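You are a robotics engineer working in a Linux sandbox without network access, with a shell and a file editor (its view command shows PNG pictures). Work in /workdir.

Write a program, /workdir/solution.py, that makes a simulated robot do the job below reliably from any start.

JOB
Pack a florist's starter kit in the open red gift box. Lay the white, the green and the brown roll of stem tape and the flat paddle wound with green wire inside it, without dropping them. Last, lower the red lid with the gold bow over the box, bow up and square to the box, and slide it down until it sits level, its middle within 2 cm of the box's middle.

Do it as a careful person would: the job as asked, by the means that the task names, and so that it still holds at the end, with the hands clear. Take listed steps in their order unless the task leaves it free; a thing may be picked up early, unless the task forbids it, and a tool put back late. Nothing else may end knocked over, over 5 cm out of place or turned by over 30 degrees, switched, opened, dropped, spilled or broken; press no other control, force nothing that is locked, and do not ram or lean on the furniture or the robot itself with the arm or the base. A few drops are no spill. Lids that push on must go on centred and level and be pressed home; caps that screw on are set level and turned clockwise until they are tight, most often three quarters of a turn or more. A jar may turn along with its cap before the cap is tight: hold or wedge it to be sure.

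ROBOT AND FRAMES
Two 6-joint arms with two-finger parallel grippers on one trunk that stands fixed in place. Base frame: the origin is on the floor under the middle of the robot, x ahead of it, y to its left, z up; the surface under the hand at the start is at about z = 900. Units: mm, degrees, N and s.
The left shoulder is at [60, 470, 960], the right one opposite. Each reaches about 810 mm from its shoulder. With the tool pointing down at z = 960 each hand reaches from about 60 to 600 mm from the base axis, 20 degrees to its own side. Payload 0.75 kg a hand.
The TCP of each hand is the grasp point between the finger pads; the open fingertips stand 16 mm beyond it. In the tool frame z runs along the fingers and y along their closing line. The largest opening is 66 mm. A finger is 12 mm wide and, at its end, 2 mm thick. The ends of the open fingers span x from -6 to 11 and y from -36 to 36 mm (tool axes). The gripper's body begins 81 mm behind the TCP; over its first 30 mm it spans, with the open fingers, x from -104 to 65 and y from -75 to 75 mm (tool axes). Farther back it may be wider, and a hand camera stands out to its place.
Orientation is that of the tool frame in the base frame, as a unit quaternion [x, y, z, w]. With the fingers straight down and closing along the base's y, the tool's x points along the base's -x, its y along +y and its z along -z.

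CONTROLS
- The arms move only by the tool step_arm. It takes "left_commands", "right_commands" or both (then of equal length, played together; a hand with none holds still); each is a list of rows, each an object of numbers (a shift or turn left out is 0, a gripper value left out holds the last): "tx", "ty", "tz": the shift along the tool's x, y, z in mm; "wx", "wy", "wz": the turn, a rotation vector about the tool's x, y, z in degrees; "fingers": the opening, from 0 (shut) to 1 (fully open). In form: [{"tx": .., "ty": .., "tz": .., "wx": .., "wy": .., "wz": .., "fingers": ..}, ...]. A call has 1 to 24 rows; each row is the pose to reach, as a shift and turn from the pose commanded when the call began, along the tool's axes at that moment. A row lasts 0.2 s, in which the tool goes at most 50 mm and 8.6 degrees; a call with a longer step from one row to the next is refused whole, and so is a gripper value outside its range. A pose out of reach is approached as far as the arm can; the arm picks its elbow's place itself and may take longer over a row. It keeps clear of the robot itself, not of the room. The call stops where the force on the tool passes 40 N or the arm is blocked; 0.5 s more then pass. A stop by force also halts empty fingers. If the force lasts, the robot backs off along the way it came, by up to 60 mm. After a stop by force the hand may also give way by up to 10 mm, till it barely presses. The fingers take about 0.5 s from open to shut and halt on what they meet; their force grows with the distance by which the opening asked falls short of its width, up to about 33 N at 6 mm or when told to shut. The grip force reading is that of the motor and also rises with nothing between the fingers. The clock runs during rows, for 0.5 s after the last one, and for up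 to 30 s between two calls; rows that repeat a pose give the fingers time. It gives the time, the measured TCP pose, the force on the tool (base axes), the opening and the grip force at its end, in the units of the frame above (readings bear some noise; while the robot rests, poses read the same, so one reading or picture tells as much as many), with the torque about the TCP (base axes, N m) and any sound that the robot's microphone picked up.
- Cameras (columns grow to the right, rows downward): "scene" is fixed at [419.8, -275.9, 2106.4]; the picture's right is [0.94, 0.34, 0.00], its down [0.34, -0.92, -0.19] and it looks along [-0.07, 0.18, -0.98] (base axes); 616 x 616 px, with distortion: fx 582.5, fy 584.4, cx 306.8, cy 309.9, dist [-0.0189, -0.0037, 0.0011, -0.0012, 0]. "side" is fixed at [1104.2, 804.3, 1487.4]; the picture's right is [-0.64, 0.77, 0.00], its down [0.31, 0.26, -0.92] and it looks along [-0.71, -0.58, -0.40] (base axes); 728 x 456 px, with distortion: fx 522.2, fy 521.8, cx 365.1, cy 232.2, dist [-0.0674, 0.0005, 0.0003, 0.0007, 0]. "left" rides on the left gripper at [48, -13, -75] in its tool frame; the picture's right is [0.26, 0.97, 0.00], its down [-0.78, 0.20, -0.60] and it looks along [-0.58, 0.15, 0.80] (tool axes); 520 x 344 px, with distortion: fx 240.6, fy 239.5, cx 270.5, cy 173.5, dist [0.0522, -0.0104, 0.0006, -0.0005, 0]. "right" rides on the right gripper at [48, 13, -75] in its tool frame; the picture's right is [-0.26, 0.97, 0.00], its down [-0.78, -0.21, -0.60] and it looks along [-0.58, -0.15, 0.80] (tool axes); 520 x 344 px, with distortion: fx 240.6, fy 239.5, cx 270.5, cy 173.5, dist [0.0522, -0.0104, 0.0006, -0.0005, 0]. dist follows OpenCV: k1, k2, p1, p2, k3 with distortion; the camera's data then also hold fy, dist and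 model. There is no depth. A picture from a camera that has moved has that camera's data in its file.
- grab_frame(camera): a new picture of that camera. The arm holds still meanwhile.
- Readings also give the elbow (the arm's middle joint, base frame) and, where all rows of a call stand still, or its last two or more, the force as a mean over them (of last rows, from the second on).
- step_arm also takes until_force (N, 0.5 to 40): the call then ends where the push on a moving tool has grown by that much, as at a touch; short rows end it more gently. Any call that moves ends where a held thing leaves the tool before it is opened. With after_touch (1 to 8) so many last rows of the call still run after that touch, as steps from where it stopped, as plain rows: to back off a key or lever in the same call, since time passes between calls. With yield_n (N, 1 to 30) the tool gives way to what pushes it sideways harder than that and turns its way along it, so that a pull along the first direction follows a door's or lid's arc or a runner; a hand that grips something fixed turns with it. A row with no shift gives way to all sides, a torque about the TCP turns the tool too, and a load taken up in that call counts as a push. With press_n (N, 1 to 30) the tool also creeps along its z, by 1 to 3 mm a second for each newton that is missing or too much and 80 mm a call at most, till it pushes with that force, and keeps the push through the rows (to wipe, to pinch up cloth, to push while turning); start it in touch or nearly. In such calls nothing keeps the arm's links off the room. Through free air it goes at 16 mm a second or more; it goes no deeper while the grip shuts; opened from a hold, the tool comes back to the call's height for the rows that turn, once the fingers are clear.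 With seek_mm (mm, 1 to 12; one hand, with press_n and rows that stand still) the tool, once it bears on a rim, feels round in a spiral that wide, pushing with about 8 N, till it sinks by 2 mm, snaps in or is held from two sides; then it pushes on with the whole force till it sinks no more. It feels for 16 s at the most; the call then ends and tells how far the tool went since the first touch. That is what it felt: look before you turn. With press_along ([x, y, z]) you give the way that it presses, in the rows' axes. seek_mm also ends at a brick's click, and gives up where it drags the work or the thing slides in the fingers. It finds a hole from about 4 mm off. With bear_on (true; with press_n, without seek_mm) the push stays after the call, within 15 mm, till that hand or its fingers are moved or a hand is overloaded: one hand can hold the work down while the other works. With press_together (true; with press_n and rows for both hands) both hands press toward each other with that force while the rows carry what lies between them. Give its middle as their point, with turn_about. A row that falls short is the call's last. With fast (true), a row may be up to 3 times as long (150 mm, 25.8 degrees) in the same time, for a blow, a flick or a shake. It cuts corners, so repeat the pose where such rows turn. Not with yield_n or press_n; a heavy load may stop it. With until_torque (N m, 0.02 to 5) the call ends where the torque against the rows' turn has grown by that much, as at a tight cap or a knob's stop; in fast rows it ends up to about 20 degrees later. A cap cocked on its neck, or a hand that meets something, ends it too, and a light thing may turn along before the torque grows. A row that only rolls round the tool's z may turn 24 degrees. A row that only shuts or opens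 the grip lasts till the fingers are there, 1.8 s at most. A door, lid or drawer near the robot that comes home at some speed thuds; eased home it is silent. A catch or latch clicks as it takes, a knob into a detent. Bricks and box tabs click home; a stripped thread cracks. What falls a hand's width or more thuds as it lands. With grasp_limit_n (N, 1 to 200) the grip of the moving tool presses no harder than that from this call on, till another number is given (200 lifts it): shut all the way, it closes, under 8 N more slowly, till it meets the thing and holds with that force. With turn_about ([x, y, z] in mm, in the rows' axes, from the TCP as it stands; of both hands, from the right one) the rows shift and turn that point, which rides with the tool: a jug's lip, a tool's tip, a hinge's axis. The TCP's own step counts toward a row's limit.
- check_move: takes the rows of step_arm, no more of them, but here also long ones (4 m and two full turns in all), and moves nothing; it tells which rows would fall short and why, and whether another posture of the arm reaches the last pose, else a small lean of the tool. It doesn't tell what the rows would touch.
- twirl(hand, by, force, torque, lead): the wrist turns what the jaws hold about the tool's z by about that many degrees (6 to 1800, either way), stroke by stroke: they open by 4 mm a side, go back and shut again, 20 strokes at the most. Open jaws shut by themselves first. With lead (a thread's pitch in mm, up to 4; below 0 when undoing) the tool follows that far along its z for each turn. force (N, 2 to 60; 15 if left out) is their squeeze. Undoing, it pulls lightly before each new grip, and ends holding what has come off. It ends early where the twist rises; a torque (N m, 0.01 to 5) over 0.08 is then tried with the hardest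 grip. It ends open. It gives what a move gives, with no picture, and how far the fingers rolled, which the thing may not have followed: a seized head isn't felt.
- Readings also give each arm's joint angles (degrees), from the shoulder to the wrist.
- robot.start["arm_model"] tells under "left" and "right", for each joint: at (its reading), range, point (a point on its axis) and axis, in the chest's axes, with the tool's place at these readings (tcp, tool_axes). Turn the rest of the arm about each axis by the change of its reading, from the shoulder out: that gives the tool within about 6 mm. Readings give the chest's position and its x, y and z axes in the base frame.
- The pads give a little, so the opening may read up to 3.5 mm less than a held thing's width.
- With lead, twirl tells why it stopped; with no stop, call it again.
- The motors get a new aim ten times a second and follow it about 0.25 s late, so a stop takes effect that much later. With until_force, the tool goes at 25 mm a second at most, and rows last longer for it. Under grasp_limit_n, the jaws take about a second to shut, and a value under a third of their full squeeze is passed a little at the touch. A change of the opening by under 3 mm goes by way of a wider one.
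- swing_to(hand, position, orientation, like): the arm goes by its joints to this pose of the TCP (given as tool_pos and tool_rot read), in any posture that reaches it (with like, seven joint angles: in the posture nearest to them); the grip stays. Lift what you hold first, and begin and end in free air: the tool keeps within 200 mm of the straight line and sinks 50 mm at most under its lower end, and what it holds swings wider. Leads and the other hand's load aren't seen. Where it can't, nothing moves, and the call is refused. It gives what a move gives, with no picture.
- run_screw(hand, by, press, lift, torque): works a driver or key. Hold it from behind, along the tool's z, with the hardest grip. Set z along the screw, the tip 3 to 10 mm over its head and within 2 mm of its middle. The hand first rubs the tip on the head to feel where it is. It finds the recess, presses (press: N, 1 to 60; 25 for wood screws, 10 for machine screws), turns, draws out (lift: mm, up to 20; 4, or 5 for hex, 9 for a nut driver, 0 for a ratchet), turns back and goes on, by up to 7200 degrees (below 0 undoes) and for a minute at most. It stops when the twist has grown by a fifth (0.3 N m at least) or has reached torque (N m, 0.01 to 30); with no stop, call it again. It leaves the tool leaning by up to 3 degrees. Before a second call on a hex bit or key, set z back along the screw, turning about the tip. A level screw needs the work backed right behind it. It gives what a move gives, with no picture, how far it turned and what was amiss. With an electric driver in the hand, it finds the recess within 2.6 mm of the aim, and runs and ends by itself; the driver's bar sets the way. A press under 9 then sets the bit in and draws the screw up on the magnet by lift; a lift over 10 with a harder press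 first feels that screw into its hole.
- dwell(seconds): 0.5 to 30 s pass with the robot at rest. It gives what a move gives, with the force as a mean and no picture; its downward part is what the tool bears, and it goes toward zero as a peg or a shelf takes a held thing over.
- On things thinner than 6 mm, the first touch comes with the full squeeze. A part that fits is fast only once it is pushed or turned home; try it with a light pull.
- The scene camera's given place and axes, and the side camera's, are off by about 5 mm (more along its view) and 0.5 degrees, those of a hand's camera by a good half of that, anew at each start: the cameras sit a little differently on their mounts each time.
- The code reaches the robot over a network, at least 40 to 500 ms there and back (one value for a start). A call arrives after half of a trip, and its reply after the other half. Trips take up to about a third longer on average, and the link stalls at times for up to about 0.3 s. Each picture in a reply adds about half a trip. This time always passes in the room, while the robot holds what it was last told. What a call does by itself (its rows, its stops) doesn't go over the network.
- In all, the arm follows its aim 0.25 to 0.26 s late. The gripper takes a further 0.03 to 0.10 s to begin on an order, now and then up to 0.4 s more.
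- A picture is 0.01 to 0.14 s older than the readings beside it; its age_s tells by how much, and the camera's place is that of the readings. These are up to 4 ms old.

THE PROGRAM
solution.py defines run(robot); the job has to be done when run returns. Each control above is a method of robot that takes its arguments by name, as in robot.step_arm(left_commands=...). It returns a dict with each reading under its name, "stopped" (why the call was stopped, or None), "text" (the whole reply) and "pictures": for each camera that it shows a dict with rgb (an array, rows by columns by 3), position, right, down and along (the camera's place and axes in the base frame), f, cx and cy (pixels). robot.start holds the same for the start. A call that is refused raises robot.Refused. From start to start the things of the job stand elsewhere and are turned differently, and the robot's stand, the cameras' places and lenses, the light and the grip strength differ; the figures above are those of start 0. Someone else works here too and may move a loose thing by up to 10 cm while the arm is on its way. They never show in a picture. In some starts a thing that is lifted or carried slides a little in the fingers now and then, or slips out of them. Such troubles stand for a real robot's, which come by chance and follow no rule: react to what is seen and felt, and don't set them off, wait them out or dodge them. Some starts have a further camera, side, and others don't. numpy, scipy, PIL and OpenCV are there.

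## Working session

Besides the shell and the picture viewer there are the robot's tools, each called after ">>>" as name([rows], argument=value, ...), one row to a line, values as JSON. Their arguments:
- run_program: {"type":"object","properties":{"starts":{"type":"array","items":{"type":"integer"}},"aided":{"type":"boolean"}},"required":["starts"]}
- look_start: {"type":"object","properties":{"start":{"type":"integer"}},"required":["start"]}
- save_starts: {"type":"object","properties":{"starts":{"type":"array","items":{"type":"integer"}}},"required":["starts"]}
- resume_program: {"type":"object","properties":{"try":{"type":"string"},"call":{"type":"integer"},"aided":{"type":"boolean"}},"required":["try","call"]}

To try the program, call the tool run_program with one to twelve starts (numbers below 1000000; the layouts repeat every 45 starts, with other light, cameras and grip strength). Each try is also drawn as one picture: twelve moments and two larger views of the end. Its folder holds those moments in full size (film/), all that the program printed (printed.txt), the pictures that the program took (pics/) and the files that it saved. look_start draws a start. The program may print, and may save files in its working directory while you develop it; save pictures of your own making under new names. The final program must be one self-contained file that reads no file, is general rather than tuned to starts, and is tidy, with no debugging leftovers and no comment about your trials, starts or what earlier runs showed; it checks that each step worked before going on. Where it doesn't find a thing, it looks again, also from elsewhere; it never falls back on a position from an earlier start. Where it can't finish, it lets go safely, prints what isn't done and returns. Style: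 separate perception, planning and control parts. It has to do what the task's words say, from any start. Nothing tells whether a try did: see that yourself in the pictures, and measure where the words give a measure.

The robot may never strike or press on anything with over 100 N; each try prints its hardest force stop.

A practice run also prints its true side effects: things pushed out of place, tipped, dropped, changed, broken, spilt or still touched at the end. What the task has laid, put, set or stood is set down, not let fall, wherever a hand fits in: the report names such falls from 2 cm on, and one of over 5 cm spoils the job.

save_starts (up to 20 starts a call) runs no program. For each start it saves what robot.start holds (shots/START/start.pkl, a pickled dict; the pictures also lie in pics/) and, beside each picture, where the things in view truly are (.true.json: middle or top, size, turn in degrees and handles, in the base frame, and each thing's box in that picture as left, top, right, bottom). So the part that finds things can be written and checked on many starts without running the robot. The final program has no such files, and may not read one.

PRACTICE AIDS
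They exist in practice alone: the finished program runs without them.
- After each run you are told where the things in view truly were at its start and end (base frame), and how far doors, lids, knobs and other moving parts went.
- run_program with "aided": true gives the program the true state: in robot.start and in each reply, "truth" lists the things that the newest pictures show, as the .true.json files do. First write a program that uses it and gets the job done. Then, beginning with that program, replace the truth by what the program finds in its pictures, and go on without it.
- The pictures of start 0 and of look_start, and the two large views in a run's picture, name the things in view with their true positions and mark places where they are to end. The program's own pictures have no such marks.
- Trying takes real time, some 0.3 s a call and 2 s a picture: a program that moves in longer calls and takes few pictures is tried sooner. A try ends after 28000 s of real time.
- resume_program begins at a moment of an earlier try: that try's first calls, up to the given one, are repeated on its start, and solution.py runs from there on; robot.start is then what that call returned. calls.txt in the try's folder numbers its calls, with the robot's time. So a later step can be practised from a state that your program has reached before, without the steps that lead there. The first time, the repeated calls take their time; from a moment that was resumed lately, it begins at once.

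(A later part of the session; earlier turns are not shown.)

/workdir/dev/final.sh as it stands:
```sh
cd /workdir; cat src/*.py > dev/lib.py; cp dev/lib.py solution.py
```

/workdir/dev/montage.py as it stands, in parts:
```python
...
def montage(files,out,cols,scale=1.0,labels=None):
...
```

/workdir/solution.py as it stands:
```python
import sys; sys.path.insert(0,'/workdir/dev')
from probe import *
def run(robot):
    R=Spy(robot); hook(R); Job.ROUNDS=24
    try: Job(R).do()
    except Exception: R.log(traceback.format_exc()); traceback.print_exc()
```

>>> run_program(starts=[42,87,177,222,145,190,108], aided=true)

```text
start 42: the program ran to its end; ended at 505 s after 239 calls; force stops 0; side effects: none; picture: runs/034_start42/film.png
truly, at the start (base frame, mm): stem tape middle [680.0, 203.0, 906.0], turned 128.0 degrees; gift box top [639.0, -15.0, 904.0], turned 92.0 degrees; stem tape middle [550.0, 220.0, 906.0], turned 46.0 degrees; stem tape middle [435.0, 76.0, 906.0], turned -113.0 degrees; paddle of florist wire middle [507.0, -236.0, 909.0], turned 18.0 degrees; box lid middle [722.0, -288.0, 926.0], turned -98.0 degrees; gift box middle [639.0, -15.0, 936.0], turned 92.0 degrees
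truly, at the end (base frame, mm): stem tape middle [612.0, -19.0, 910.0], turned 40.0 degrees; stem tape middle [612.0, -19.0, 923.0], turned -71.0 degrees; stem tape middle [615.0, -20.0, 936.0], turned 176.0 degrees; paddle of florist wire middle [625.0, -18.0, 952.0], turned 63.0 degrees; box lid middle [630.0, -20.0, 972.0], turned -177.0 degrees; gift box middle [630.0, -19.0, 936.0], turned 93.0 degrees
truly, parts that move: leaf shine spray trigger turns from 0 (shut) to 20 (open) degrees: -0 at the start, -0 to -0 on the way, -0 at the end
The kit is in the box and the lid is on.

start 87: the program ran to its end; ended at 474 s after 217 calls; force stops 0; side effects: none; picture: runs/034_start87/film.png
truly, at the start (base frame, mm): stem tape middle [680.0, 203.0, 906.0], turned 128.0 degrees; gift box top [639.0, -15.0, 904.0], turned 92.0 degrees; stem tape middle [550.0, 220.0, 906.0], turned 46.0 degrees; stem tape middle [435.0, 76.0, 906.0], turned -113.0 degrees; paddle of florist wire middle [507.0, -236.0, 909.0], turned 18.0 degrees; box lid middle [722.0, -288.0, 926.0], turned -98.0 degrees; gift box middle [639.0, -15.0, 936.0], turned 92.0 degrees
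truly, at the end (base frame, mm): stem tape middle [606.0, -14.0, 910.0], turned 68.0 degrees; gift box top [625.0, -17.0, 904.0], turned 96.0 degrees; stem tape middle [608.0, -14.0, 923.0], turned -47.0 degrees; stem tape middle [608.0, -13.0, 936.0], turned -150.0 degrees; paddle of florist wire middle [618.0, -9.0, 952.0], turned 37.0 degrees; box lid middle [625.0, -18.0, 972.0], turned -174.0 degrees; gift box middle [625.0, -17.0, 936.0], turned 96.0 degrees
truly, parts that move: leaf shine spray trigger turns from 0 (shut) to 20 (open) degrees: -0 at the start, -0 to -0 on the way, -0 at the end
The kit is in the box and the lid is on.

start 177: the program ran to its end; ended at 503 s after 216 calls; force stops 0; side effects: none; picture: runs/034_start177/film.png
truly, at the start (base frame, mm): stem tape middle [680.0, 203.0, 906.0], turned 128.0 degrees; gift box top [639.0, -15.0, 904.0], turned 92.0 degrees; stem tape middle [550.0, 220.0, 906.0], turned 46.0 degrees; stem tape middle [435.0, 76.0, 906.0], turned -113.0 degrees; paddle of florist wire middle [507.0, -236.0, 909.0], turned 18.0 degrees; box lid middle [722.0, -288.0, 926.0], turned -98.0 degrees; gift box middle [639.0, -15.0, 936.0], turned 92.0 degrees
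truly, at the end (base frame, mm): stem tape middle [611.0, -19.0, 910.0], turned 45.0 degrees; gift box top [630.0, -18.0, 904.0], turned 94.0 degrees; stem tape middle [618.0, -16.0, 923.0], turned -84.0 degrees; stem tape middle [626.0, -17.0, 936.0], turned -151.0 degrees; paddle of florist wire middle [624.0, -18.0, 952.0], turned 2.0 degrees; box lid middle [630.0, -19.0, 972.0], turned -176.0 degrees; gift box middle [630.0, -18.0, 936.0], turned 94.0 degrees
truly, parts that move: leaf shine spray trigger turns from 0 (shut) to 20 (open) degrees: -0 at the start, -0 to -0 on the way, -0 at the end
The kit is in the box and the lid is on.

start 222: the program ran to its end; ended at 486 s after 237 calls; force stops 0; side effects: none; picture: runs/034_start222/film.png
truly, at the start (base frame, mm): stem tape middle [680.0, 203.0, 906.0], turned 128.0 degrees; gift box top [639.0, -15.0, 904.0], turned 92.0 degrees; stem tape middle [550.0, 220.0, 906.0], turned 46.0 degrees; stem tape middle [435.0, 76.0, 906.0], turned -113.0 degrees; paddle of florist wire middle [507.0, -236.0, 909.0], turned 18.0 degrees; box lid middle [722.0, -288.0, 926.0], turned -98.0 degrees; gift box middle [639.0, -15.0, 936.0], turned 92.0 degrees
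truly, at the end (base frame, mm): stem tape middle [616.0, -20.0, 910.0], turned 41.0 degrees; stem tape middle [621.0, -17.0, 923.0], turned -41.0 degrees; stem tape middle [623.0, -16.0, 936.0], turned 169.0 degrees; paddle of florist wire middle [629.0, -17.0, 952.0], turned 31.0 degrees; box lid middle [635.0, -19.0, 972.0], turned -179.0 degrees; gift box middle [635.0, -19.0, 936.0], turned 91.0 degrees
truly, parts that move: leaf shine spray trigger turns from 0 (shut) to 20 (open) degrees: -0 at the start, -0 to -0 on the way, -0 at the end
The kit is in the box and the lid is on.

start 145: the program ran to its end; ended at 333 s after 164 calls; force stops 0; side effects: none; picture: runs/034_start145/film.png
truly, at the start (base frame, mm): stem tape middle [567.0, 257.0, 906.0], turned -41.0 degrees; gift box top [590.0, 75.0, 904.0], turned -80.0 degrees; stem tape middle [453.0, 265.0, 906.0], turned -99.0 degrees; stem tape middle [358.0, 73.0, 906.0], turned 141.0 degrees; paddle of florist wire middle [365.0, -68.0, 909.0], turned 103.0 degrees; box lid middle [490.0, -260.0, 926.0], turned -67.0 degrees; gift box middle [590.0, 75.0, 936.0], turned -80.0 degrees
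truly, at the end (base frame, mm): stem tape middle [565.0, 111.0, 910.0], turned -92.0 degrees; gift box top [565.0, 92.0, 904.0], turned -80.0 degrees; stem tape middle [566.0, 110.0, 923.0], turned -147.0 degrees; stem tape middle [572.0, 113.0, 936.0], turned 159.0 degrees; paddle of florist wire middle [569.0, 106.0, 952.0], turned 145.0 degrees; box lid middle [565.0, 93.0, 972.0], turned -80.0 degrees; gift box middle [565.0, 92.0, 936.0], turned -80.0 degrees
The kit is in the box and the lid is on.

start 190: the program ran to its end; ended at 328 s after 159 calls; force stops 0; side effects: none; picture: runs/034_start190/film.png
truly, at the start (base frame, mm): stem tape middle [567.0, 257.0, 906.0], turned -41.0 degrees; gift box top [590.0, 75.0, 904.0], turned -80.0 degrees; stem tape middle [453.0, 265.0, 906.0], turned -99.0 degrees; stem tape middle [358.0, 73.0, 906.0], turned 141.0 degrees; paddle of florist wire middle [365.0, -68.0, 909.0], turned 103.0 degrees; box lid middle [490.0, -260.0, 926.0], turned -67.0 degrees; gift box middle [590.0, 75.0, 936.0], turned -80.0 degrees
truly, at the end (base frame, mm): stem tape middle [588.0, 95.0, 910.0], turned -72.0 degrees; stem tape middle [596.0, 98.0, 923.0], turned -130.0 degrees; stem tape middle [595.0, 99.0, 936.0], turned 177.0 degrees; paddle of florist wire middle [589.0, 87.0, 952.0], turned 145.0 degrees; box lid middle [591.0, 76.0, 972.0], turned -80.0 degrees; gift box middle [591.0, 75.0, 936.0], turned -80.0 degrees
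Setback: the white roll isn't where it was expected.
The kit is in the box and the lid is on.

start 108: the program ran to its end; ended at 431 s after 209 calls; force stops 0; side effects: none; picture: runs/034_start108/film.png
truly, at the start (base frame, mm): stem tape middle [715.0, 318.0, 906.0], turned 24.0 degrees; gift box top [595.0, 120.0, 904.0], turned -90.0 degrees; stem tape middle [449.0, 397.0, 906.0], turned 115.0 degrees; stem tape middle [399.0, 229.0, 906.0], turned -72.0 degrees; paddle of florist wire middle [418.0, 14.0, 909.0], turned 41.0 degrees; box lid middle [681.0, -89.0, 926.0], turned 89.0 degrees; gift box middle [595.0, 120.0, 936.0], turned -90.0 degrees
truly, at the end (base frame, mm): stem tape middle [574.0, 121.0, 910.0], turned 53.0 degrees; stem tape middle [575.0, 120.0, 923.0], turned 128.0 degrees; stem tape middle [577.0, 119.0, 936.0], turned -44.0 degrees; paddle of florist wire middle [584.0, 121.0, 952.0], turned 135.0 degrees; box lid middle [595.0, 119.0, 972.0], turned 180.0 degrees; gift box middle [595.0, 120.0, 936.0], turned -90.0 degrees
truly, parts that move: leaf shine spray trigger turns from 0 (shut) to 20 (open) degrees: -0 at the start, -0 to -0 on the way, -0 at the end
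The kit is in the box and the lid is on.
```

View /workdir/runs/034_start42/film.png

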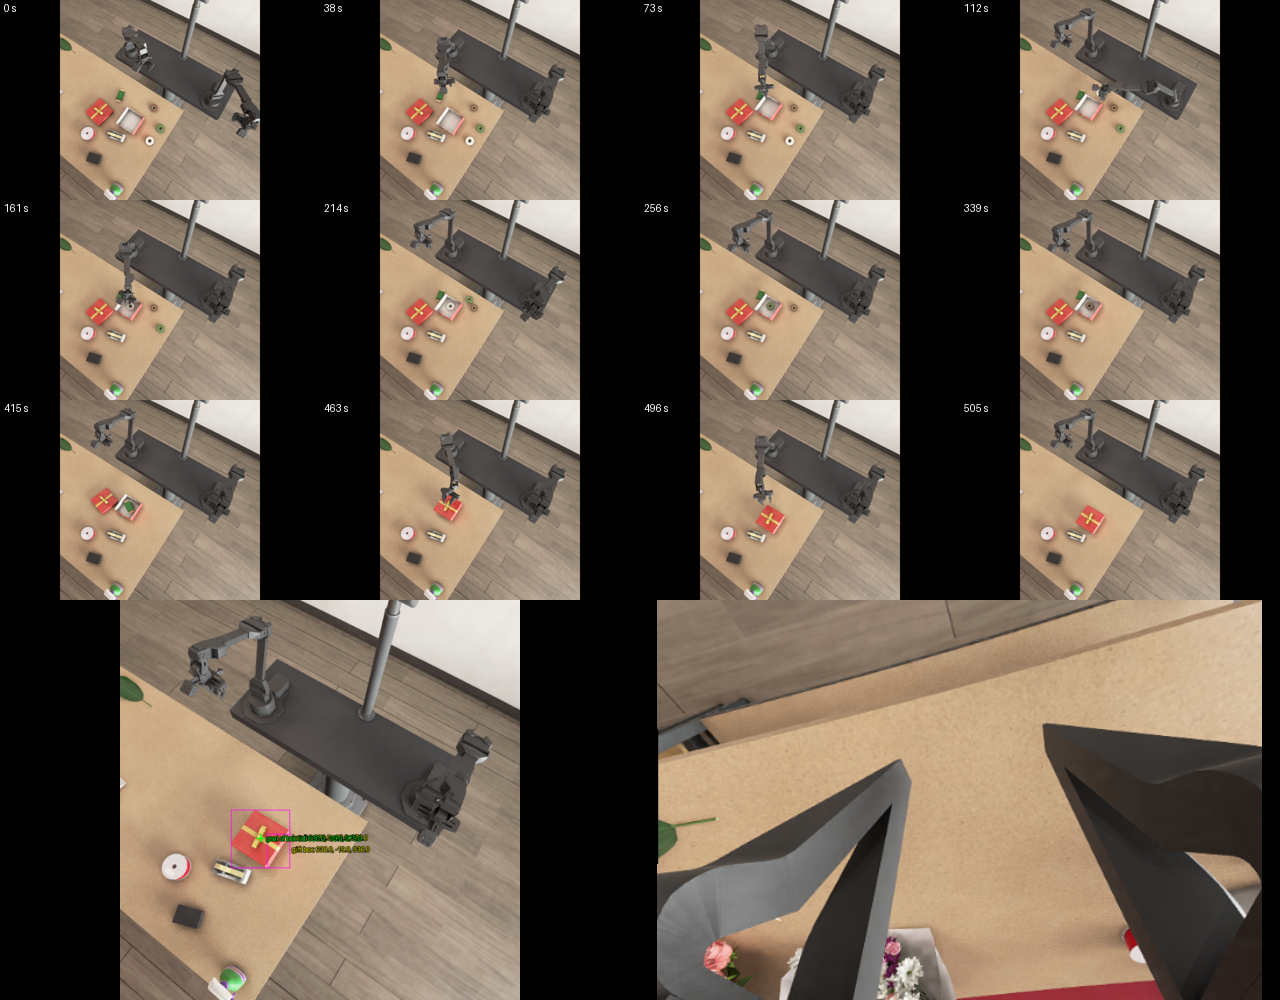

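```bash
cd /workdir; for s in 42 87 177 222 145 190; do echo "== $s"; f=$(find runs/034_start$s -name log.txt); grep -n -E "PLAN|PULL|TROUBLE|STOPPED|SOUND" $f | cut -c1-170; done; f=$(find runs/034_start42 -name log.txt); tail -22 $f | cut -c1-260
```

```text
== 42
4:[13] === PLAN white roll None 0s
5:[13] === PULL PullPlanner box right lean 42 final False merit 10.5 end (558.2 -101.2 900.0 y1.8 t0.0) stretch 546 435 13s
15:[26] === PLAN white roll left lean 32 final False merit -3.7 end (395.0 -105.0 900.0 y-60.0 t0.0) stretch 575 566 2s
32:[48] === PLAN white roll right lean 22 final True merit 4.3 end (536.9 -97.3 903.5 y2.3 t0.0) stretch 443 550 0s
49:[69] === PLAN green roll left lean 12 final False merit 2.4 end (395.0 0.0 900.0 y-105.0 t0.0) stretch 532 557 3s
66:[91] === PLAN green roll right lean 27 final True merit 5.3 end (538.6 -96.7 916.6 y2.3 t0.0) stretch 498 540 0s
83:[113] === PLAN brown roll left lean 0 final False merit 3.5 end (395.0 35.0 900.0 y-150.0 t0.0) stretch 546 550 3s
100:[135] === PLAN brown roll right lean 27 final True merit 5.8 end (539.8 -96.5 929.7 y2.4 t0.0) stretch 530 546 0s
117:[157] === PLAN paddle right lean 25 final True merit 4.4 end (551.3 -96.7 942.8 y62.3 t0.0) stretch 427 554 2s
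134:[178] === PLAN lid None 0s
135:[178] === PULL DrawPlanner lid right lean 30 final False merit -25.6 end (596.0 -321.5 900.0 y81.4 t0.0) stretch 541 417 2s
145:[191] === PLAN lid right lean 55 final True merit 5.5 end (558.2 -96.3 972.1 y2.3 t0.0) stretch 539 516 0s
168:[223] === PULL PushPlanner box right lean 35 final False merit 20.4 end (629.4 -18.9 900.0 y2.5 t0.0) stretch 416 514 0s
== 87
4:[14] === PLAN white roll None 0s
5:[14] === PULL PullPlanner box right lean 42 final False merit 11.2 end (569.8 -117.5 900.0 y2.7 t0.0) stretch 543 432 6s
15:[26] === PLAN white roll left lean 32 final False merit -4.0 end (430.0 -105.0 900.0 y-45.0 t0.0) stretch 576 569 4s
33:[49] === PLAN white roll right lean 22 final True merit 4.3 end (551.4 -113.4 903.5 y3.8 t0.0) stretch 466 554 0s
50:[70] === PLAN green roll left lean 0 final False merit 3.0 end (395.0 0.0 900.0 y15.0 t0.0) stretch 552 561 2s
67:[92] === PLAN green roll right lean 27 final True merit 5.3 end (553.2 -109.2 916.6 y4.0 t0.0) stretch 509 545 0s
84:[114] === PLAN brown roll right lean 32 final True merit 3.5 end (555.5 -108.5 929.7 y3.6 t0.0) stretch 562 537 2s
101:[136] === PLAN paddle right lean 25 final True merit 4.0 end (565.4 -105.2 942.8 y33.7 t0.0) stretch 428 549 2s
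118:[157] === PLAN lid None 0s
119:[157] === PULL DrawPlanner lid right lean 40 final False merit -26.3 end (608.5 -333.9 900.0 y82.0 t0.0) stretch 509 384 2s
129:[169] === PLAN lid right lean 49 final True merit 5.9 end (573.4 -112.3 972.1 y3.7 t0.0) stretch 537 534 0s
152:[201] === PULL PushPlanner box right lean 35 final False merit 19.6 end (637.1 -35.3 900.0 y4.4 t0.0) stretch 421 513 0s
== 177
4:[13] === PLAN white roll None 0s
5:[13] === PULL PullPlanner box right lean 42 final False merit 10.4 end (557.5 -106.9 900.0 y2.6 t0.0) stretch 546 436 14s
15:[25] === PLAN white roll left lean 32 final False merit -3.6 end (395.0 -105.0 900.0 y-60.0 t0.0) stretch 573 567 2s
32:[47] === PLAN white roll right lean 22 final True merit 4.3 end (540.1 -103.6 903.5 y3.9 t0.0) stretch 448 554 0s
49:[68] === PLAN green roll left lean 12 final False merit 2.4 end (395.0 0.0 900.0 y-120.0 t0.0) stretch 532 560 3s
66:[90] === PLAN green roll right lean 27 final True merit 5.3 end (546.9 -102.9 916.6 y3.8 t0.0) stretch 507 547 0s
83:[112] === PLAN brown roll right lean 32 final True merit 3.2 end (554.5 -102.5 929.7 y3.9 t0.0) stretch 564 542 2s
100:[134] === PLAN paddle right lean 39 final True merit 5.6 end (554.4 -102.6 942.8 y3.9 t0.0) stretch 397 541 0s
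117:[155] === PLAN lid None 0s
118:[155] === PULL DrawPlanner lid right lean 30 final False merit -25.7 end (597.7 -323.6 900.0 y82.2 t0.0) stretch 542 418 2s
128:[168] === PLAN lid right lean 49 final True merit 5.6 end (561.7 -102.1 972.1 y3.6 t0.0) stretch 538 535 0s
151:[200] === PULL PushPlanner box right lean 35 final False merit 20.0 end (628.3 -24.6 900.0 y3.9 t0.0) stretch 420 514 0s
== 222
4:[13] === PLAN white roll None 0s
5:[13] === PULL PullPlanner box right lean 42 final False merit 10.9 end (564.3 -106.6 900.0 y1.9 t0.0) stretch 545 434 14s
15:[26] === PLAN white roll left lean 32 final False merit -4.1 end (395.0 -105.0 900.0 y-60.0 t0.0) stretch 577 562 2s
32:[48] === PLAN white roll right lean 22 final True merit 4.3 end (544.7 -102.2 903.5 y2.2 t0.0) stretch 443 553 0s
49:[69] === PLAN green roll left lean 6 final False merit 2.5 end (395.0 0.0 900.0 y-15.0 t0.0) stretch 546 565 4s
66:[91] === PLAN green roll right lean 27 final True merit 5.2 end (551.8 -101.9 916.6 y2.2 t0.0) stretch 498 547 0s
83:[112] === PLAN brown roll left lean 0 final False merit 3.8 end (395.0 35.0 900.0 y-150.0 t0.0) stretch 547 545 3s
100:[134] === PLAN brown roll right lean 32 final True merit 6.1 end (553.0 -99.6 929.7 y2.0 t0.0) stretch 514 539 0s
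117:[156] === PLAN paddle right lean 25 final True merit 5.0 end (559.5 -101.5 942.8 y32.0 t0.0) stretch 428 547 2s
134:[177] === PLAN lid None 0s
135:[177] === PULL DrawPlanner lid right lean 40 final False merit -25.9 end (600.4 -326.2 900.0 y81.2 t0.0) stretch 507 382 2s
145:[189] === PLAN lid right lean 49 final True merit 5.9 end (566.7 -101.4 972.1 y1.7 t0.0) stretch 538 536 0s
168:[221] === PULL PushPlanner box right lean 35 final False merit 20.0 end (635.0 -25.6 900.0 y1.9 t0.0) stretch 418 513 0s
== 145
4:[13] === PLAN white roll None 0s
5:[13] === PULL PullPlanner box left lean 28 final False merit 9.2 end (559.1 98.2 900.0 y9.8 t0.0) stretch 521 486 5s
15:[25] === PLAN white roll left lean 22 final True merit 3.3 end (560.2 114.2 903.5 y-80.2 t0.0) stretch 495 568 0s
32:[46] === PLAN green roll left lean 27 final True merit 4.0 end (561.8 113.4 916.6 y-80.2 t0.0) stretch 379 560 2s
49:[67] === PLAN brown roll left lean 27 final True merit 5.2 end (567.3 115.0 929.7 y-50.2 t0.0) stretch 426 551 0s
66:[89] === PLAN paddle left lean 32 final True merit 5.0 end (568.7 108.1 942.8 y-35.3 t0.0) stretch 532 544 0s
83:[111] === PLAN lid right lean 0 final False merit 3.3 end (430.0 -105.0 900.0 y135.0 t0.0) stretch 515 555 2s
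100:[132] === PLAN lid left lean 55 final True merit 5.3 end (563.8 92.5 972.1 y-80.2 t0.0) stretch 533 544 0s
== 190
4:[13] === PLAN white roll left lean 27 final True merit 0.8 end (588.8 98.4 903.5 y-79.6 t0.0) stretch 478 585 4s
8:[17] TROUBLE the white roll isn't where it was expected
11:[20] === PLAN white roll left lean 27 final True merit 0.8 end (588.8 98.4 903.5 y-79.6 t0.0) stretch 479 584 2s
28:[41] === PLAN green roll left lean 27 final True merit 1.2 end (596.0 99.5 916.6 y-64.7 t0.0) stretch 378 582 2s
45:[62] === PLAN brown roll left lean 32 final True merit 2.7 end (596.2 99.3 929.7 y-34.8 t0.0) stretch 408 566 3s
62:[84] === PLAN paddle left lean 32 final True merit 3.6 end (590.7 91.1 942.8 y-34.8 t0.0) stretch 533 570 3s
79:[106] === PLAN lid right lean 0 final False merit -0.1 end (430.0 -140.0 900.0 y120.0 t0.0) stretch 516 530 2s
96:[127] === PLAN lid left lean 55 final True merit 1.4 end (593.2 77.1 972.1 y-79.7 t0.0) stretch 555 573 1s
[211]   miss [0.1 2.0 1.6 -0.0 -0.1 0.3] F [-12.7 -14.9 -2.1] w 15.0
[212]   miss [0.5 1.0 1.1 -0.1 0.0 0.3] F [-13.4 -16.8 -2.9] w 15.0
[213]   miss [0.6 -0.8 0.5 -0.1 -0.1 -0.1] F [15.0 17.3 -1.4] w 15.0
[214]   miss [0.2 -0.1 -1.1 -0.0 0.1 -0.1] F [0.8 1.0 6.9] w 15.0
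[216] look box:40/53 lid:317/376 c0 dh [-0.0 -0.1 0.1 -0.0 -0.0 0.0] lid d[-0.2 -0.2 0.3 0.1 -0.1 0.1] (558.3 -96.6 944.7 y2.3 t0.1) T(558 -99 z946-998 y-177 t0) box d[1.3 0.3 -0.0 -0.0 0.0 0.1] (559.3 -96.2 900.0 y2.3 t0.0) T(558 -98 z900-972 y93 t0)
[217]   opening 42 42.3
[218]   miss [0.5 -1.7 -2.1 -0.2 0.0 0.1] F [0.4 -0.3 -6.9] w 42.3
[220] look box:33/45 lid:310/325 c2 dh [-0.9 -0.1 0.3 -0.0 0.1 0.0] lid d[0.1 -0.4 -1.6 -0.2 0.0 -0.0] (558.6 -96.9 944.5 y2.4 t0.2) T(558 -99 z946-998 y-177 t0) box d[0.2 0.1 -0.0 0.0 0.0 0.1] (558.5 -96.6 900.0 y2.4 t0.0) T(558 -98 z900-972 y93 t0)
[223] survey
[223] === PULL PushPlanner box right lean 35 final False merit 20.4 end (629.4 -18.9 900.0 y2.5 t0.0) stretch 416 514 0s
[225] look box:220/231 lid:130/157 c2 dh [0.0 -0.0 -1.1 -0.1 -0.0 -0.0] box d[-0.8 0.1 0.0 -0.0 0.0 0.3] (557.3 -96.8 900.0 y2.8 t0.0) T(558 -98 z900-972 y93 t0)
[226]   miss [-0.0 0.6 1.2 -0.0 0.3 0.0] F [2.2 2.2 6.4] w 50.2
[227] look box:125/128 lid:109/135 c0 dh [-0.0 0.0 -0.1 0.0 -0.0 0.0] box d[0.0 -0.1 0.0 -0.0 0.0 0.0] (557.3 -96.9 900.0 y2.8 t0.0) T(558 -98 z900-972 y93 t0)
[228]   miss [-0.3 0.6 1.1 0.2 -0.1 0.1] F [0.8 0.3 6.1] w 50.2
[229] look box:63/64 lid:89/134 c2 dh [-0.1 -0.1 0.9 -0.1 -0.1 -0.0] box d[1.0 0.7 -0.0 0.0 -0.0 -0.1] (558.3 -96.1 900.0 y2.8 t0.0) T(558 -98 z900-972 y93 t0)
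[230]   miss [-0.2 1.2 -0.8 0.3 -0.1 0.1] F [2.2 1.5 6.5] w 50.2
[232]   miss [0.6 1.2 -0.9 0.5 -0.1 0.1] F [-18.8 -13.7 -2.5] w 50.2
[233]   miss [-0.2 -0.3 -0.7 -0.0 -0.1 -0.1] F [19.1 12.8 -1.2] w 50.2
[234]   miss [-0.1 1.0 -2.2 0.1 0.2 -0.1] F [-0.9 -0.2 -8.2] w 50.2
[236] look box:245/260 lid:255/286 c0 dh [0.2 0.1 -0.1 -0.1 -0.0 -0.1] box d[1.1 -0.8 0.0 0.0 0.0 -0.1] (630.8 -19.0 900.0 y2.7 t0.0) T(630 -19 z900-972 y93 t0)
[239] survey
[239] PRINT The kit is in the box and the lid is on.
```

```bash
cd /workdir; sh dev/final.sh; python3 dev/unused.py; md5sum solution.py; wc -l solution.py; rm -rf dev/src_v4; cp -r src dev/src_v4; cp solution.py dev/fallback_v4.py; python3 - <<'E'
# fresh start numbers, chosen to cover given layouts
for lay,k in [(42,7001),(10,8113),(18,9222),(0,10333),(3,11444),(6,12555),(12,13666),(15,14777),(21,15888),(24,16999),(27,17110),(33,18221)]:
    print(lay+45*k,end=', ')
E
```

```text
unused: ['run']
lines 1665 max 113
[]
366a3de4fcf5f798889fdbcaea02ca3c  solution.py
1665 solution.py
315087, 365095, 415008, 464985, 514983, 564981, 614982, 664980, 714981, 764979, 769977, 819978, 
```

>>> run_program(starts=[315087,365095,415008,464985,514983,564981,614982,664980,714981,764979,769977,819978])

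```text
start 315087: the program ran to its end; ended at 519 s after 237 calls; force stops 0; side effects: none; picture: runs/035_start315087/film.png
truly, at the start (base frame, mm): stem tape middle [680.0, 203.0, 906.0], turned 128.0 degrees; gift box top [639.0, -15.0, 904.0], turned 92.0 degrees; stem tape middle [550.0, 220.0, 906.0], turned 46.0 degrees; stem tape middle [435.0, 76.0, 906.0], turned -113.0 degrees; paddle of florist wire middle [507.0, -236.0, 909.0], turned 18.0 degrees; box lid middle [722.0, -288.0, 926.0], turned -98.0 degrees; gift box middle [639.0, -15.0, 936.0], turned 92.0 degrees
truly, at the end (base frame, mm): stem tape middle [609.0, -17.0, 910.0], turned 32.0 degrees; stem tape middle [612.0, -18.0, 923.0], turned -67.0 degrees; stem tape middle [612.0, -17.0, 936.0], turned 158.0 degrees; paddle of florist wire middle [623.0, -19.0, 952.0], turned 77.0 degrees; box lid middle [627.0, -20.0, 972.0], turned -176.0 degrees; gift box middle [627.0, -19.0, 936.0], turned 94.0 degrees
truly, parts that move: leaf shine spray trigger turns from 0 (shut) to 20 (open) degrees: -0 at the start, -0 to -0 on the way, -0 at the end
The kit is in the box and the lid is on.

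start 365095: the program ran to its end; ended at 315 s after 160 calls; force stops 0; side effects: none; picture: runs/035_start365095/film.png
truly, at the start (base frame, mm): stem tape middle [567.0, 257.0, 906.0], turned -41.0 degrees; gift box top [590.0, 75.0, 904.0], turned -80.0 degrees; stem tape middle [453.0, 265.0, 906.0], turned -99.0 degrees; stem tape middle [358.0, 73.0, 906.0], turned 141.0 degrees; paddle of florist wire middle [365.0, -68.0, 909.0], turned 103.0 degrees; box lid middle [490.0, -260.0, 926.0], turned -67.0 degrees; gift box middle [590.0, 75.0, 936.0], turned -80.0 degrees
truly, at the end (base frame, mm): stem tape middle [589.0, 96.0, 910.0], turned -88.0 degrees; stem tape middle [598.0, 98.0, 923.0], turned -143.0 degrees; stem tape middle [599.0, 98.0, 936.0], turned 169.0 degrees; paddle of florist wire middle [589.0, 89.0, 952.0], turned 145.0 degrees; box lid middle [591.0, 75.0, 972.0], turned -79.0 degrees; gift box middle [592.0, 75.0, 936.0], turned -80.0 degrees
Setback: the green roll isn't where it was expected.
The kit is in the box and the lid is on.

start 415008: the program ran to its end; ended at 428 s after 208 calls; force stops 0; side effects: none; picture: runs/035_start415008/film.png
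truly, at the start (base frame, mm): stem tape middle [715.0, 318.0, 906.0], turned 24.0 degrees; gift box top [595.0, 120.0, 904.0], turned -90.0 degrees; stem tape middle [449.0, 397.0, 906.0], turned 115.0 degrees; stem tape middle [399.0, 229.0, 906.0], turned -72.0 degrees; paddle of florist wire middle [418.0, 14.0, 909.0], turned 41.0 degrees; box lid middle [681.0, -89.0, 926.0], turned 89.0 degrees; gift box middle [595.0, 120.0, 936.0], turned -90.0 degrees
truly, at the end (base frame, mm): stem tape middle [574.0, 116.0, 910.0], turned 69.0 degrees; stem tape middle [572.0, 114.0, 923.0], turned 128.0 degrees; stem tape middle [572.0, 114.0, 936.0], turned -41.0 degrees; paddle of florist wire middle [578.0, 116.0, 952.0], turned 137.0 degrees; box lid middle [593.0, 117.0, 972.0], turned -179.0 degrees; gift box middle [593.0, 118.0, 936.0], turned -89.0 degrees
truly, parts that move: leaf shine spray trigger turns from 0 (shut) to 20 (open) degrees: -0 at the start, -0 to -0 on the way, -0 at the end
The kit is in the box and the lid is on.

start 464985: the program ran to its end; ended at 348 s after 152 calls; force stops 0; side effects: none; picture: runs/035_start464985/film.png
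truly, at the start (base frame, mm): stem tape middle [587.0, 200.0, 906.0], turned -23.0 degrees; gift box top [536.0, 28.0, 904.0], turned 155.0 degrees; stem tape middle [478.0, 215.0, 906.0], turned 1.0 degrees; stem tape middle [315.0, 67.0, 906.0], turned 165.0 degrees; paddle of florist wire middle [351.0, -126.0, 909.0], turned -106.0 degrees; box lid middle [527.0, -317.0, 926.0], turned -34.0 degrees; gift box middle [536.0, 28.0, 936.0], turned 155.0 degrees
truly, at the end (base frame, mm): stem tape middle [519.0, 33.0, 910.0], turned -18.0 degrees; stem tape middle [516.0, 32.0, 923.0], turned 10.0 degrees; stem tape middle [518.0, 32.0, 936.0], turned -163.0 degrees; paddle of florist wire middle [522.0, 35.0, 952.0], turned -116.0 degrees; box lid middle [537.0, 28.0, 972.0], turned 155.0 degrees; gift box middle [537.0, 27.0, 936.0], turned 155.0 degrees
The kit is in the box and the lid is on.

start 514983: the program ran to its end; ended at 303 s after 139 calls; force stops 0; side effects: none; picture: runs/035_start514983/film.png
truly, at the start (base frame, mm): stem tape middle [457.0, 183.0, 906.0], turned -70.0 degrees; gift box top [481.0, -58.0, 904.0], turned 4.0 degrees; stem tape middle [323.0, 75.0, 906.0], turned -18.0 degrees; stem tape middle [325.0, -41.0, 906.0], turned -38.0 degrees; paddle of florist wire middle [312.0, -192.0, 909.0], turned 104.0 degrees; box lid middle [502.0, -361.0, 926.0], turned -87.0 degrees; gift box middle [481.0, -58.0, 936.0], turned 4.0 degrees
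truly, at the end (base frame, mm): stem tape middle [479.0, -37.0, 910.0], turned -110.0 degrees; gift box top [481.0, -61.0, 904.0], turned 4.0 degrees; stem tape middle [480.0, -37.0, 923.0], turned -18.0 degrees; stem tape middle [482.0, -46.0, 936.0], turned -64.0 degrees; paddle of florist wire middle [482.0, -44.0, 952.0], turned 34.0 degrees; box lid middle [481.0, -62.0, 972.0], turned -176.0 degrees; gift box middle [481.0, -61.0, 936.0], turned 4.0 degrees
Setback: the paddle isn't where it was expected.
The kit is in the box and the lid is on.

start 564981: the program ran to its end; ended at 357 s after 183 calls; force stops 0; side effects: none; picture: runs/035_start564981/film.png
truly, at the start (base frame, mm): stem tape middle [500.0, 112.0, 906.0], turned 91.0 degrees; gift box top [539.0, -44.0, 904.0], turned -174.0 degrees; stem tape middle [323.0, 121.0, 906.0], turned -54.0 degrees; stem tape middle [302.0, 6.0, 906.0], turned 31.0 degrees; paddle of florist wire middle [345.0, -299.0, 909.0], turned -43.0 degrees; box lid middle [529.0, -301.0, 926.0], turned 15.0 degrees; gift box middle [539.0, -44.0, 936.0], turned -174.0 degrees
truly, at the end (base frame, mm): stem tape middle [520.0, -43.0, 910.0], turned -51.0 degrees; stem tape middle [519.0, -38.0, 923.0], turned -110.0 degrees; stem tape middle [522.0, -43.0, 936.0], turned -24.0 degrees; paddle of florist wire middle [526.0, -46.0, 952.0], turned 51.0 degrees; box lid middle [540.0, -45.0, 972.0], turned 6.0 degrees; gift box middle [540.0, -44.0, 936.0], turned -174.0 degrees
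Setback: the white roll isn't where it was expected.
The kit is in the box and the lid is on.

start 614982: the program ran to its end; ended at 343 s after 161 calls; force stops 0; side effects: none; picture: runs/035_start614982/film.png
truly, at the start (base frame, mm): stem tape middle [327.0, 157.0, 906.0], turned 96.0 degrees; gift box top [510.0, -33.0, 904.0], turned 87.0 degrees; stem tape middle [331.0, 260.0, 906.0], turned 88.0 degrees; stem tape middle [310.0, 35.0, 906.0], turned 72.0 degrees; paddle of florist wire middle [306.0, -124.0, 909.0], turned 83.0 degrees; box lid middle [511.0, -258.0, 926.0], turned -107.0 degrees; gift box middle [510.0, -33.0, 936.0], turned 87.0 degrees
truly, at the end (base frame, mm): stem tape middle [530.0, -17.0, 910.0], turned 73.0 degrees; stem tape middle [536.0, -11.0, 923.0], turned 139.0 degrees; stem tape middle [473.0, -59.0, 910.0], turned 103.0 degrees; paddle of florist wire middle [536.0, -23.0, 939.0], turned 73.0 degrees; box lid middle [507.0, -32.0, 972.0], turned 179.0 degrees; gift box middle [507.0, -31.0, 936.0], turned 88.0 degrees
Setback: the white roll isn't where it was expected.
The kit is in the box and the lid is on.

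start 664980: the program ran to its end; ended at 317 s after 163 calls; force stops 0; side effects: none; picture: runs/035_start664980/film.png
truly, at the start (base frame, mm): stem tape middle [532.0, 183.0, 906.0], turned 120.0 degrees; gift box top [567.0, -80.0, 904.0], turned -161.0 degrees; stem tape middle [403.0, 25.0, 906.0], turned -149.0 degrees; stem tape middle [372.0, -75.0, 906.0], turned -3.0 degrees; paddle of florist wire middle [350.0, -239.0, 909.0], turned 5.0 degrees; box lid middle [540.0, -378.0, 926.0], turned -9.0 degrees; gift box middle [567.0, -80.0, 936.0], turned -161.0 degrees
truly, at the end (base frame, mm): stem tape middle [547.0, -80.0, 910.0], turned 116.0 degrees; stem tape middle [548.0, -80.0, 923.0], turned 172.0 degrees; stem tape middle [549.0, -79.0, 936.0], turned -24.0 degrees; paddle of florist wire middle [555.0, -81.0, 952.0], turned 65.0 degrees; box lid middle [567.0, -78.0, 972.0], turned 19.0 degrees; gift box middle [567.0, -78.0, 936.0], turned -161.0 degrees
Setback: the white roll isn't where it was expected.
The kit is in the box and the lid is on.

start 714981: the program ran to its end; ended at 377 s after 161 calls; force stops 0; side effects: none; picture: runs/035_start714981/film.png
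truly, at the start (base frame, mm): stem tape middle [469.0, 257.0, 906.0], turned -106.0 degrees; gift box top [504.0, 62.0, 904.0], turned 176.0 degrees; stem tape middle [307.0, 305.0, 906.0], turned -149.0 degrees; stem tape middle [357.0, 86.0, 906.0], turned -55.0 degrees; paddle of florist wire middle [359.0, -87.0, 909.0], turned -178.0 degrees; box lid middle [413.0, -265.0, 926.0], turned 33.0 degrees; gift box middle [504.0, 62.0, 936.0], turned 176.0 degrees
truly, at the end (base frame, mm): stem tape middle [483.0, 62.0, 910.0], turned -81.0 degrees; stem tape middle [482.0, 60.0, 923.0], turned -121.0 degrees; stem tape middle [481.0, 62.0, 936.0], turned -76.0 degrees; paddle of florist wire middle [498.0, 58.0, 952.0], turned -140.0 degrees; box lid middle [504.0, 63.0, 972.0], turned 176.0 degrees; gift box middle [504.0, 62.0, 936.0], turned 176.0 degrees
Setback: the paddle isn't where it was expected.
The kit is in the box and the lid is on.

start 764979: the program ran to its end; ended at 306 s after 153 calls; force stops 0; side effects: none; picture: runs/035_start764979/film.png
truly, at the start (base frame, mm): stem tape middle [655.0, 306.0, 906.0], turned -134.0 degrees; gift box top [572.0, 107.0, 904.0], turned -85.0 degrees; stem tape middle [538.0, 264.0, 906.0], turned 28.0 degrees; stem tape middle [327.0, 182.0, 906.0], turned 135.0 degrees; paddle of florist wire middle [406.0, 25.0, 909.0], turned -151.0 degrees; box lid middle [424.0, -147.0, 926.0], turned -102.0 degrees; gift box middle [572.0, 107.0, 936.0], turned -85.0 degrees
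truly, at the end (base frame, mm): stem tape middle [553.0, 104.0, 910.0], turned -132.0 degrees; stem tape middle [551.0, 102.0, 923.0], turned 47.0 degrees; stem tape middle [553.0, 100.0, 936.0], turned 172.0 degrees; paddle of florist wire middle [559.0, 105.0, 952.0], turned 110.0 degrees; box lid middle [572.0, 108.0, 972.0], turned 5.0 degrees; gift box middle [572.0, 107.0, 936.0], turned -84.0 degrees
truly, parts that move: leaf shine spray trigger turns from 0 (shut) to 20 (open) degrees: -0 at the start, -0 to -0 on the way, -0 at the end
The kit is in the box and the lid is on.

start 769977: the program ran to its end; ended at 323 s after 165 calls; force stops 0; side effects: none; picture: runs/035_start769977/film.png
truly, at the start (base frame, mm): stem tape middle [662.0, 292.0, 906.0], turned 175.0 degrees; gift box top [579.0, 138.0, 904.0], turned -101.0 degrees; stem tape middle [472.0, 374.0, 906.0], turned 166.0 degrees; stem tape middle [350.0, 214.0, 906.0], turned -59.0 degrees; paddle of florist wire middle [339.0, -35.0, 909.0], turned -21.0 degrees; box lid middle [595.0, -154.0, 926.0], turned 108.0 degrees; gift box middle [579.0, 138.0, 936.0], turned -101.0 degrees
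truly, at the end (base frame, mm): stem tape middle [565.0, 149.0, 910.0], turned -165.0 degrees; stem tape middle [565.0, 151.0, 923.0], turned 174.0 degrees; stem tape middle [566.0, 152.0, 936.0], turned -16.0 degrees; paddle of florist wire middle [571.0, 150.0, 952.0], turned -56.0 degrees; box lid middle [580.0, 129.0, 972.0], turned 169.0 degrees; gift box middle [581.0, 130.0, 936.0], turned -101.0 degrees
truly, parts that move: leaf shine spray trigger turns from 0 (shut) to 20 (open) degrees: -0 at the start, -0 to -0 on the way, -0 at the end
The kit is in the box and the lid is on.

start 819978: the program ran to its end; ended at 430 s after 204 calls; force stops 0; side effects: none; picture: runs/035_start819978/film.png
truly, at the start (base frame, mm): stem tape middle [631.0, 352.0, 906.0], turned -133.0 degrees; gift box top [573.0, -24.0, 904.0], turned 107.0 degrees; stem tape middle [390.0, 339.0, 906.0], turned 45.0 degrees; stem tape middle [472.0, 219.0, 906.0], turned 149.0 degrees; paddle of florist wire middle [387.0, -46.0, 909.0], turned 140.0 degrees; box lid middle [535.0, -253.0, 926.0], turned 61.0 degrees; gift box middle [573.0, -24.0, 936.0], turned 107.0 degrees
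truly, at the end (base frame, mm): stem tape middle [552.0, -26.0, 910.0], turned 175.0 degrees; stem tape middle [557.0, -24.0, 923.0], turned 32.0 degrees; stem tape middle [551.0, -28.0, 936.0], turned 156.0 degrees; paddle of florist wire middle [560.0, -26.0, 952.0], turned -161.0 degrees; box lid middle [573.0, -23.0, 972.0], turned 18.0 degrees; gift box middle [573.0, -22.0, 936.0], turned 108.0 degrees
Setback: the green roll isn't where it was expected.
The kit is in the box and the lid is on.
```

View /workdir/runs/035_start614982/film.png

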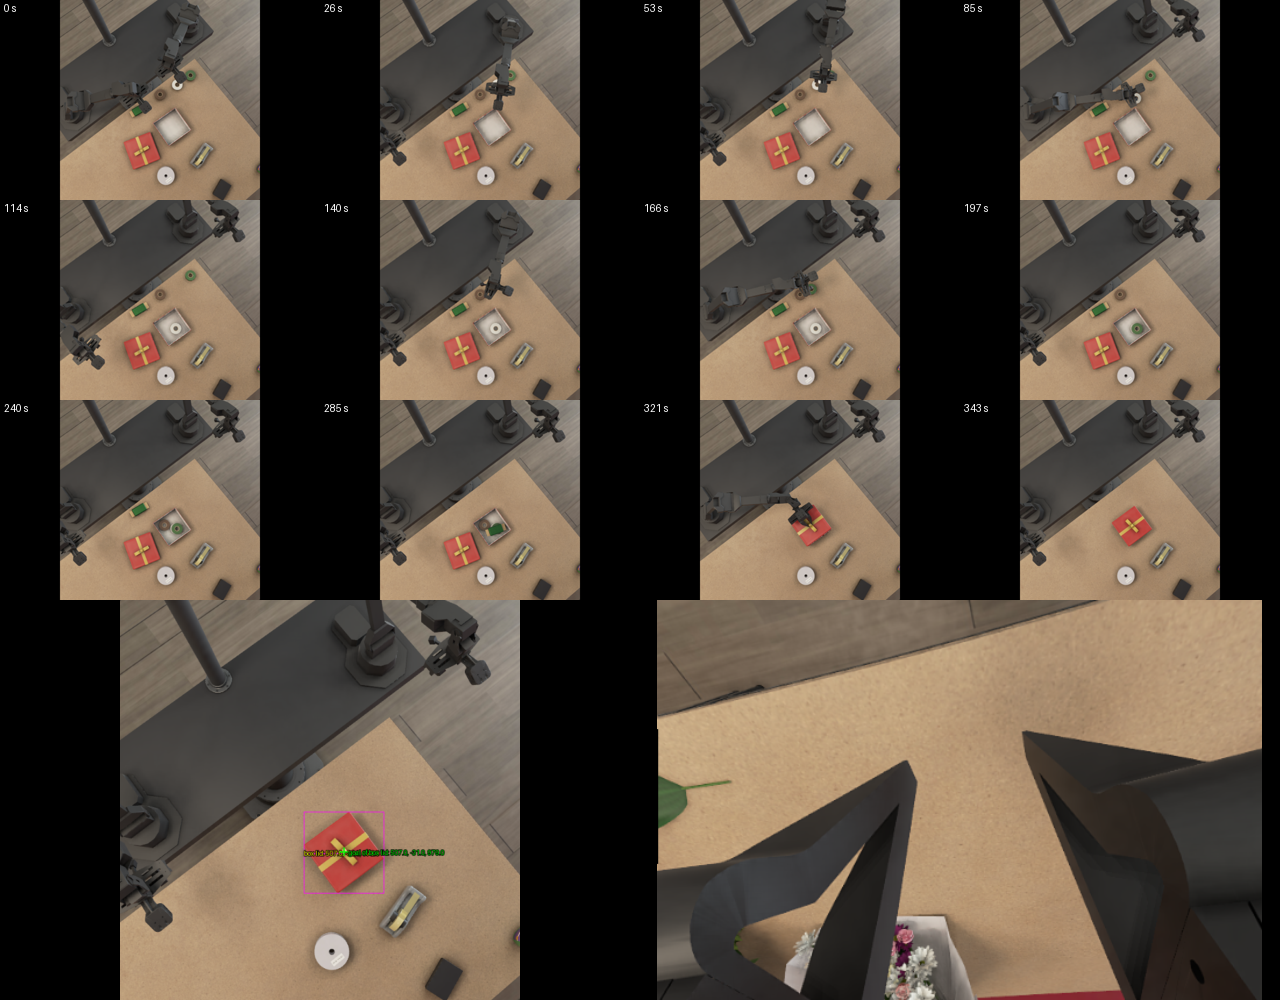

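```bash
cd /workdir; ls runs/035_start614982 runs/035_start614982/film; cat runs/035_start614982/printed.txt; ls runs/035_start614982/pics | grep scene | grep png | tr '\n' ' '; cat dev/montage.py
```

```text
runs/035_start614982:
calls.txt
film
film.png
pics
printed.txt
solution.py

runs/035_start614982/film:
00_0s.png
01_26s.png
02_53s.png
03_85s.png
04_114s.png
05_140s.png
06_166s.png
07_197s.png
08_240s.png
09_285s.png
10_321s.png
11_343s.png
Setback: the white roll isn't where it was expected.
The kit is in the box and the lid is on.
000_scene.png 007_scene.png 029_scene.png 057_scene.png 083_scene.png 109_scene.png 134_scene.png 158_scene.png 174_scene.png 177_scene.png 184_scene.png 188_scene.png 192_scene.png import sys,cv2,numpy as np
def montage(files,out,cols,scale=1.0,labels=None):
    ims=[cv2.imread(f) if isinstance(f,str) else f for f in files]
    ims=[cv2.resize(i,None,fx=scale,fy=scale,interpolation=cv2.INTER_AREA if scale<1 else cv2.INTER_CUBIC) for i in ims]
    h=max(i.shape[0] for i in ims); w=max(i.shape[1] for i in ims)
    rows=(len(ims)+cols-1)//cols
    M=np.zeros((rows*h,cols*w,3),np.uint8)
    for k,i in enumerate(ims):
        r,c=divmod(k,cols); M[r*h:r*h+i.shape[0],c*w:c*w+i.shape[1]]=i
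        t=labels[k] if labels else (files[k][-28:] if isinstance(files[k],str) else str(k))
        cv2.putText(M,t,(c*w+4,r*h+14),0,0.45,(0,255,255),1)
    cv2.imwrite(out,M)
if __name__=='__main__':
    montage(sys.argv[4:],sys.argv[1],int(sys.argv[2]),float(sys.argv[3]))
```

```bash
cd /workdir; python3 - <<'E'
import sys,glob; sys.path.insert(0,'dev')
from montage import montage
ds=sorted(glob.glob('runs/035_start*'))
montage([sorted(glob.glob(d+'/film/*.png'))[-1] for d in ds],'v/end035.png',4,0.62,[d.split('start')[1] for d in ds])
E
```

```text
(no output)
```

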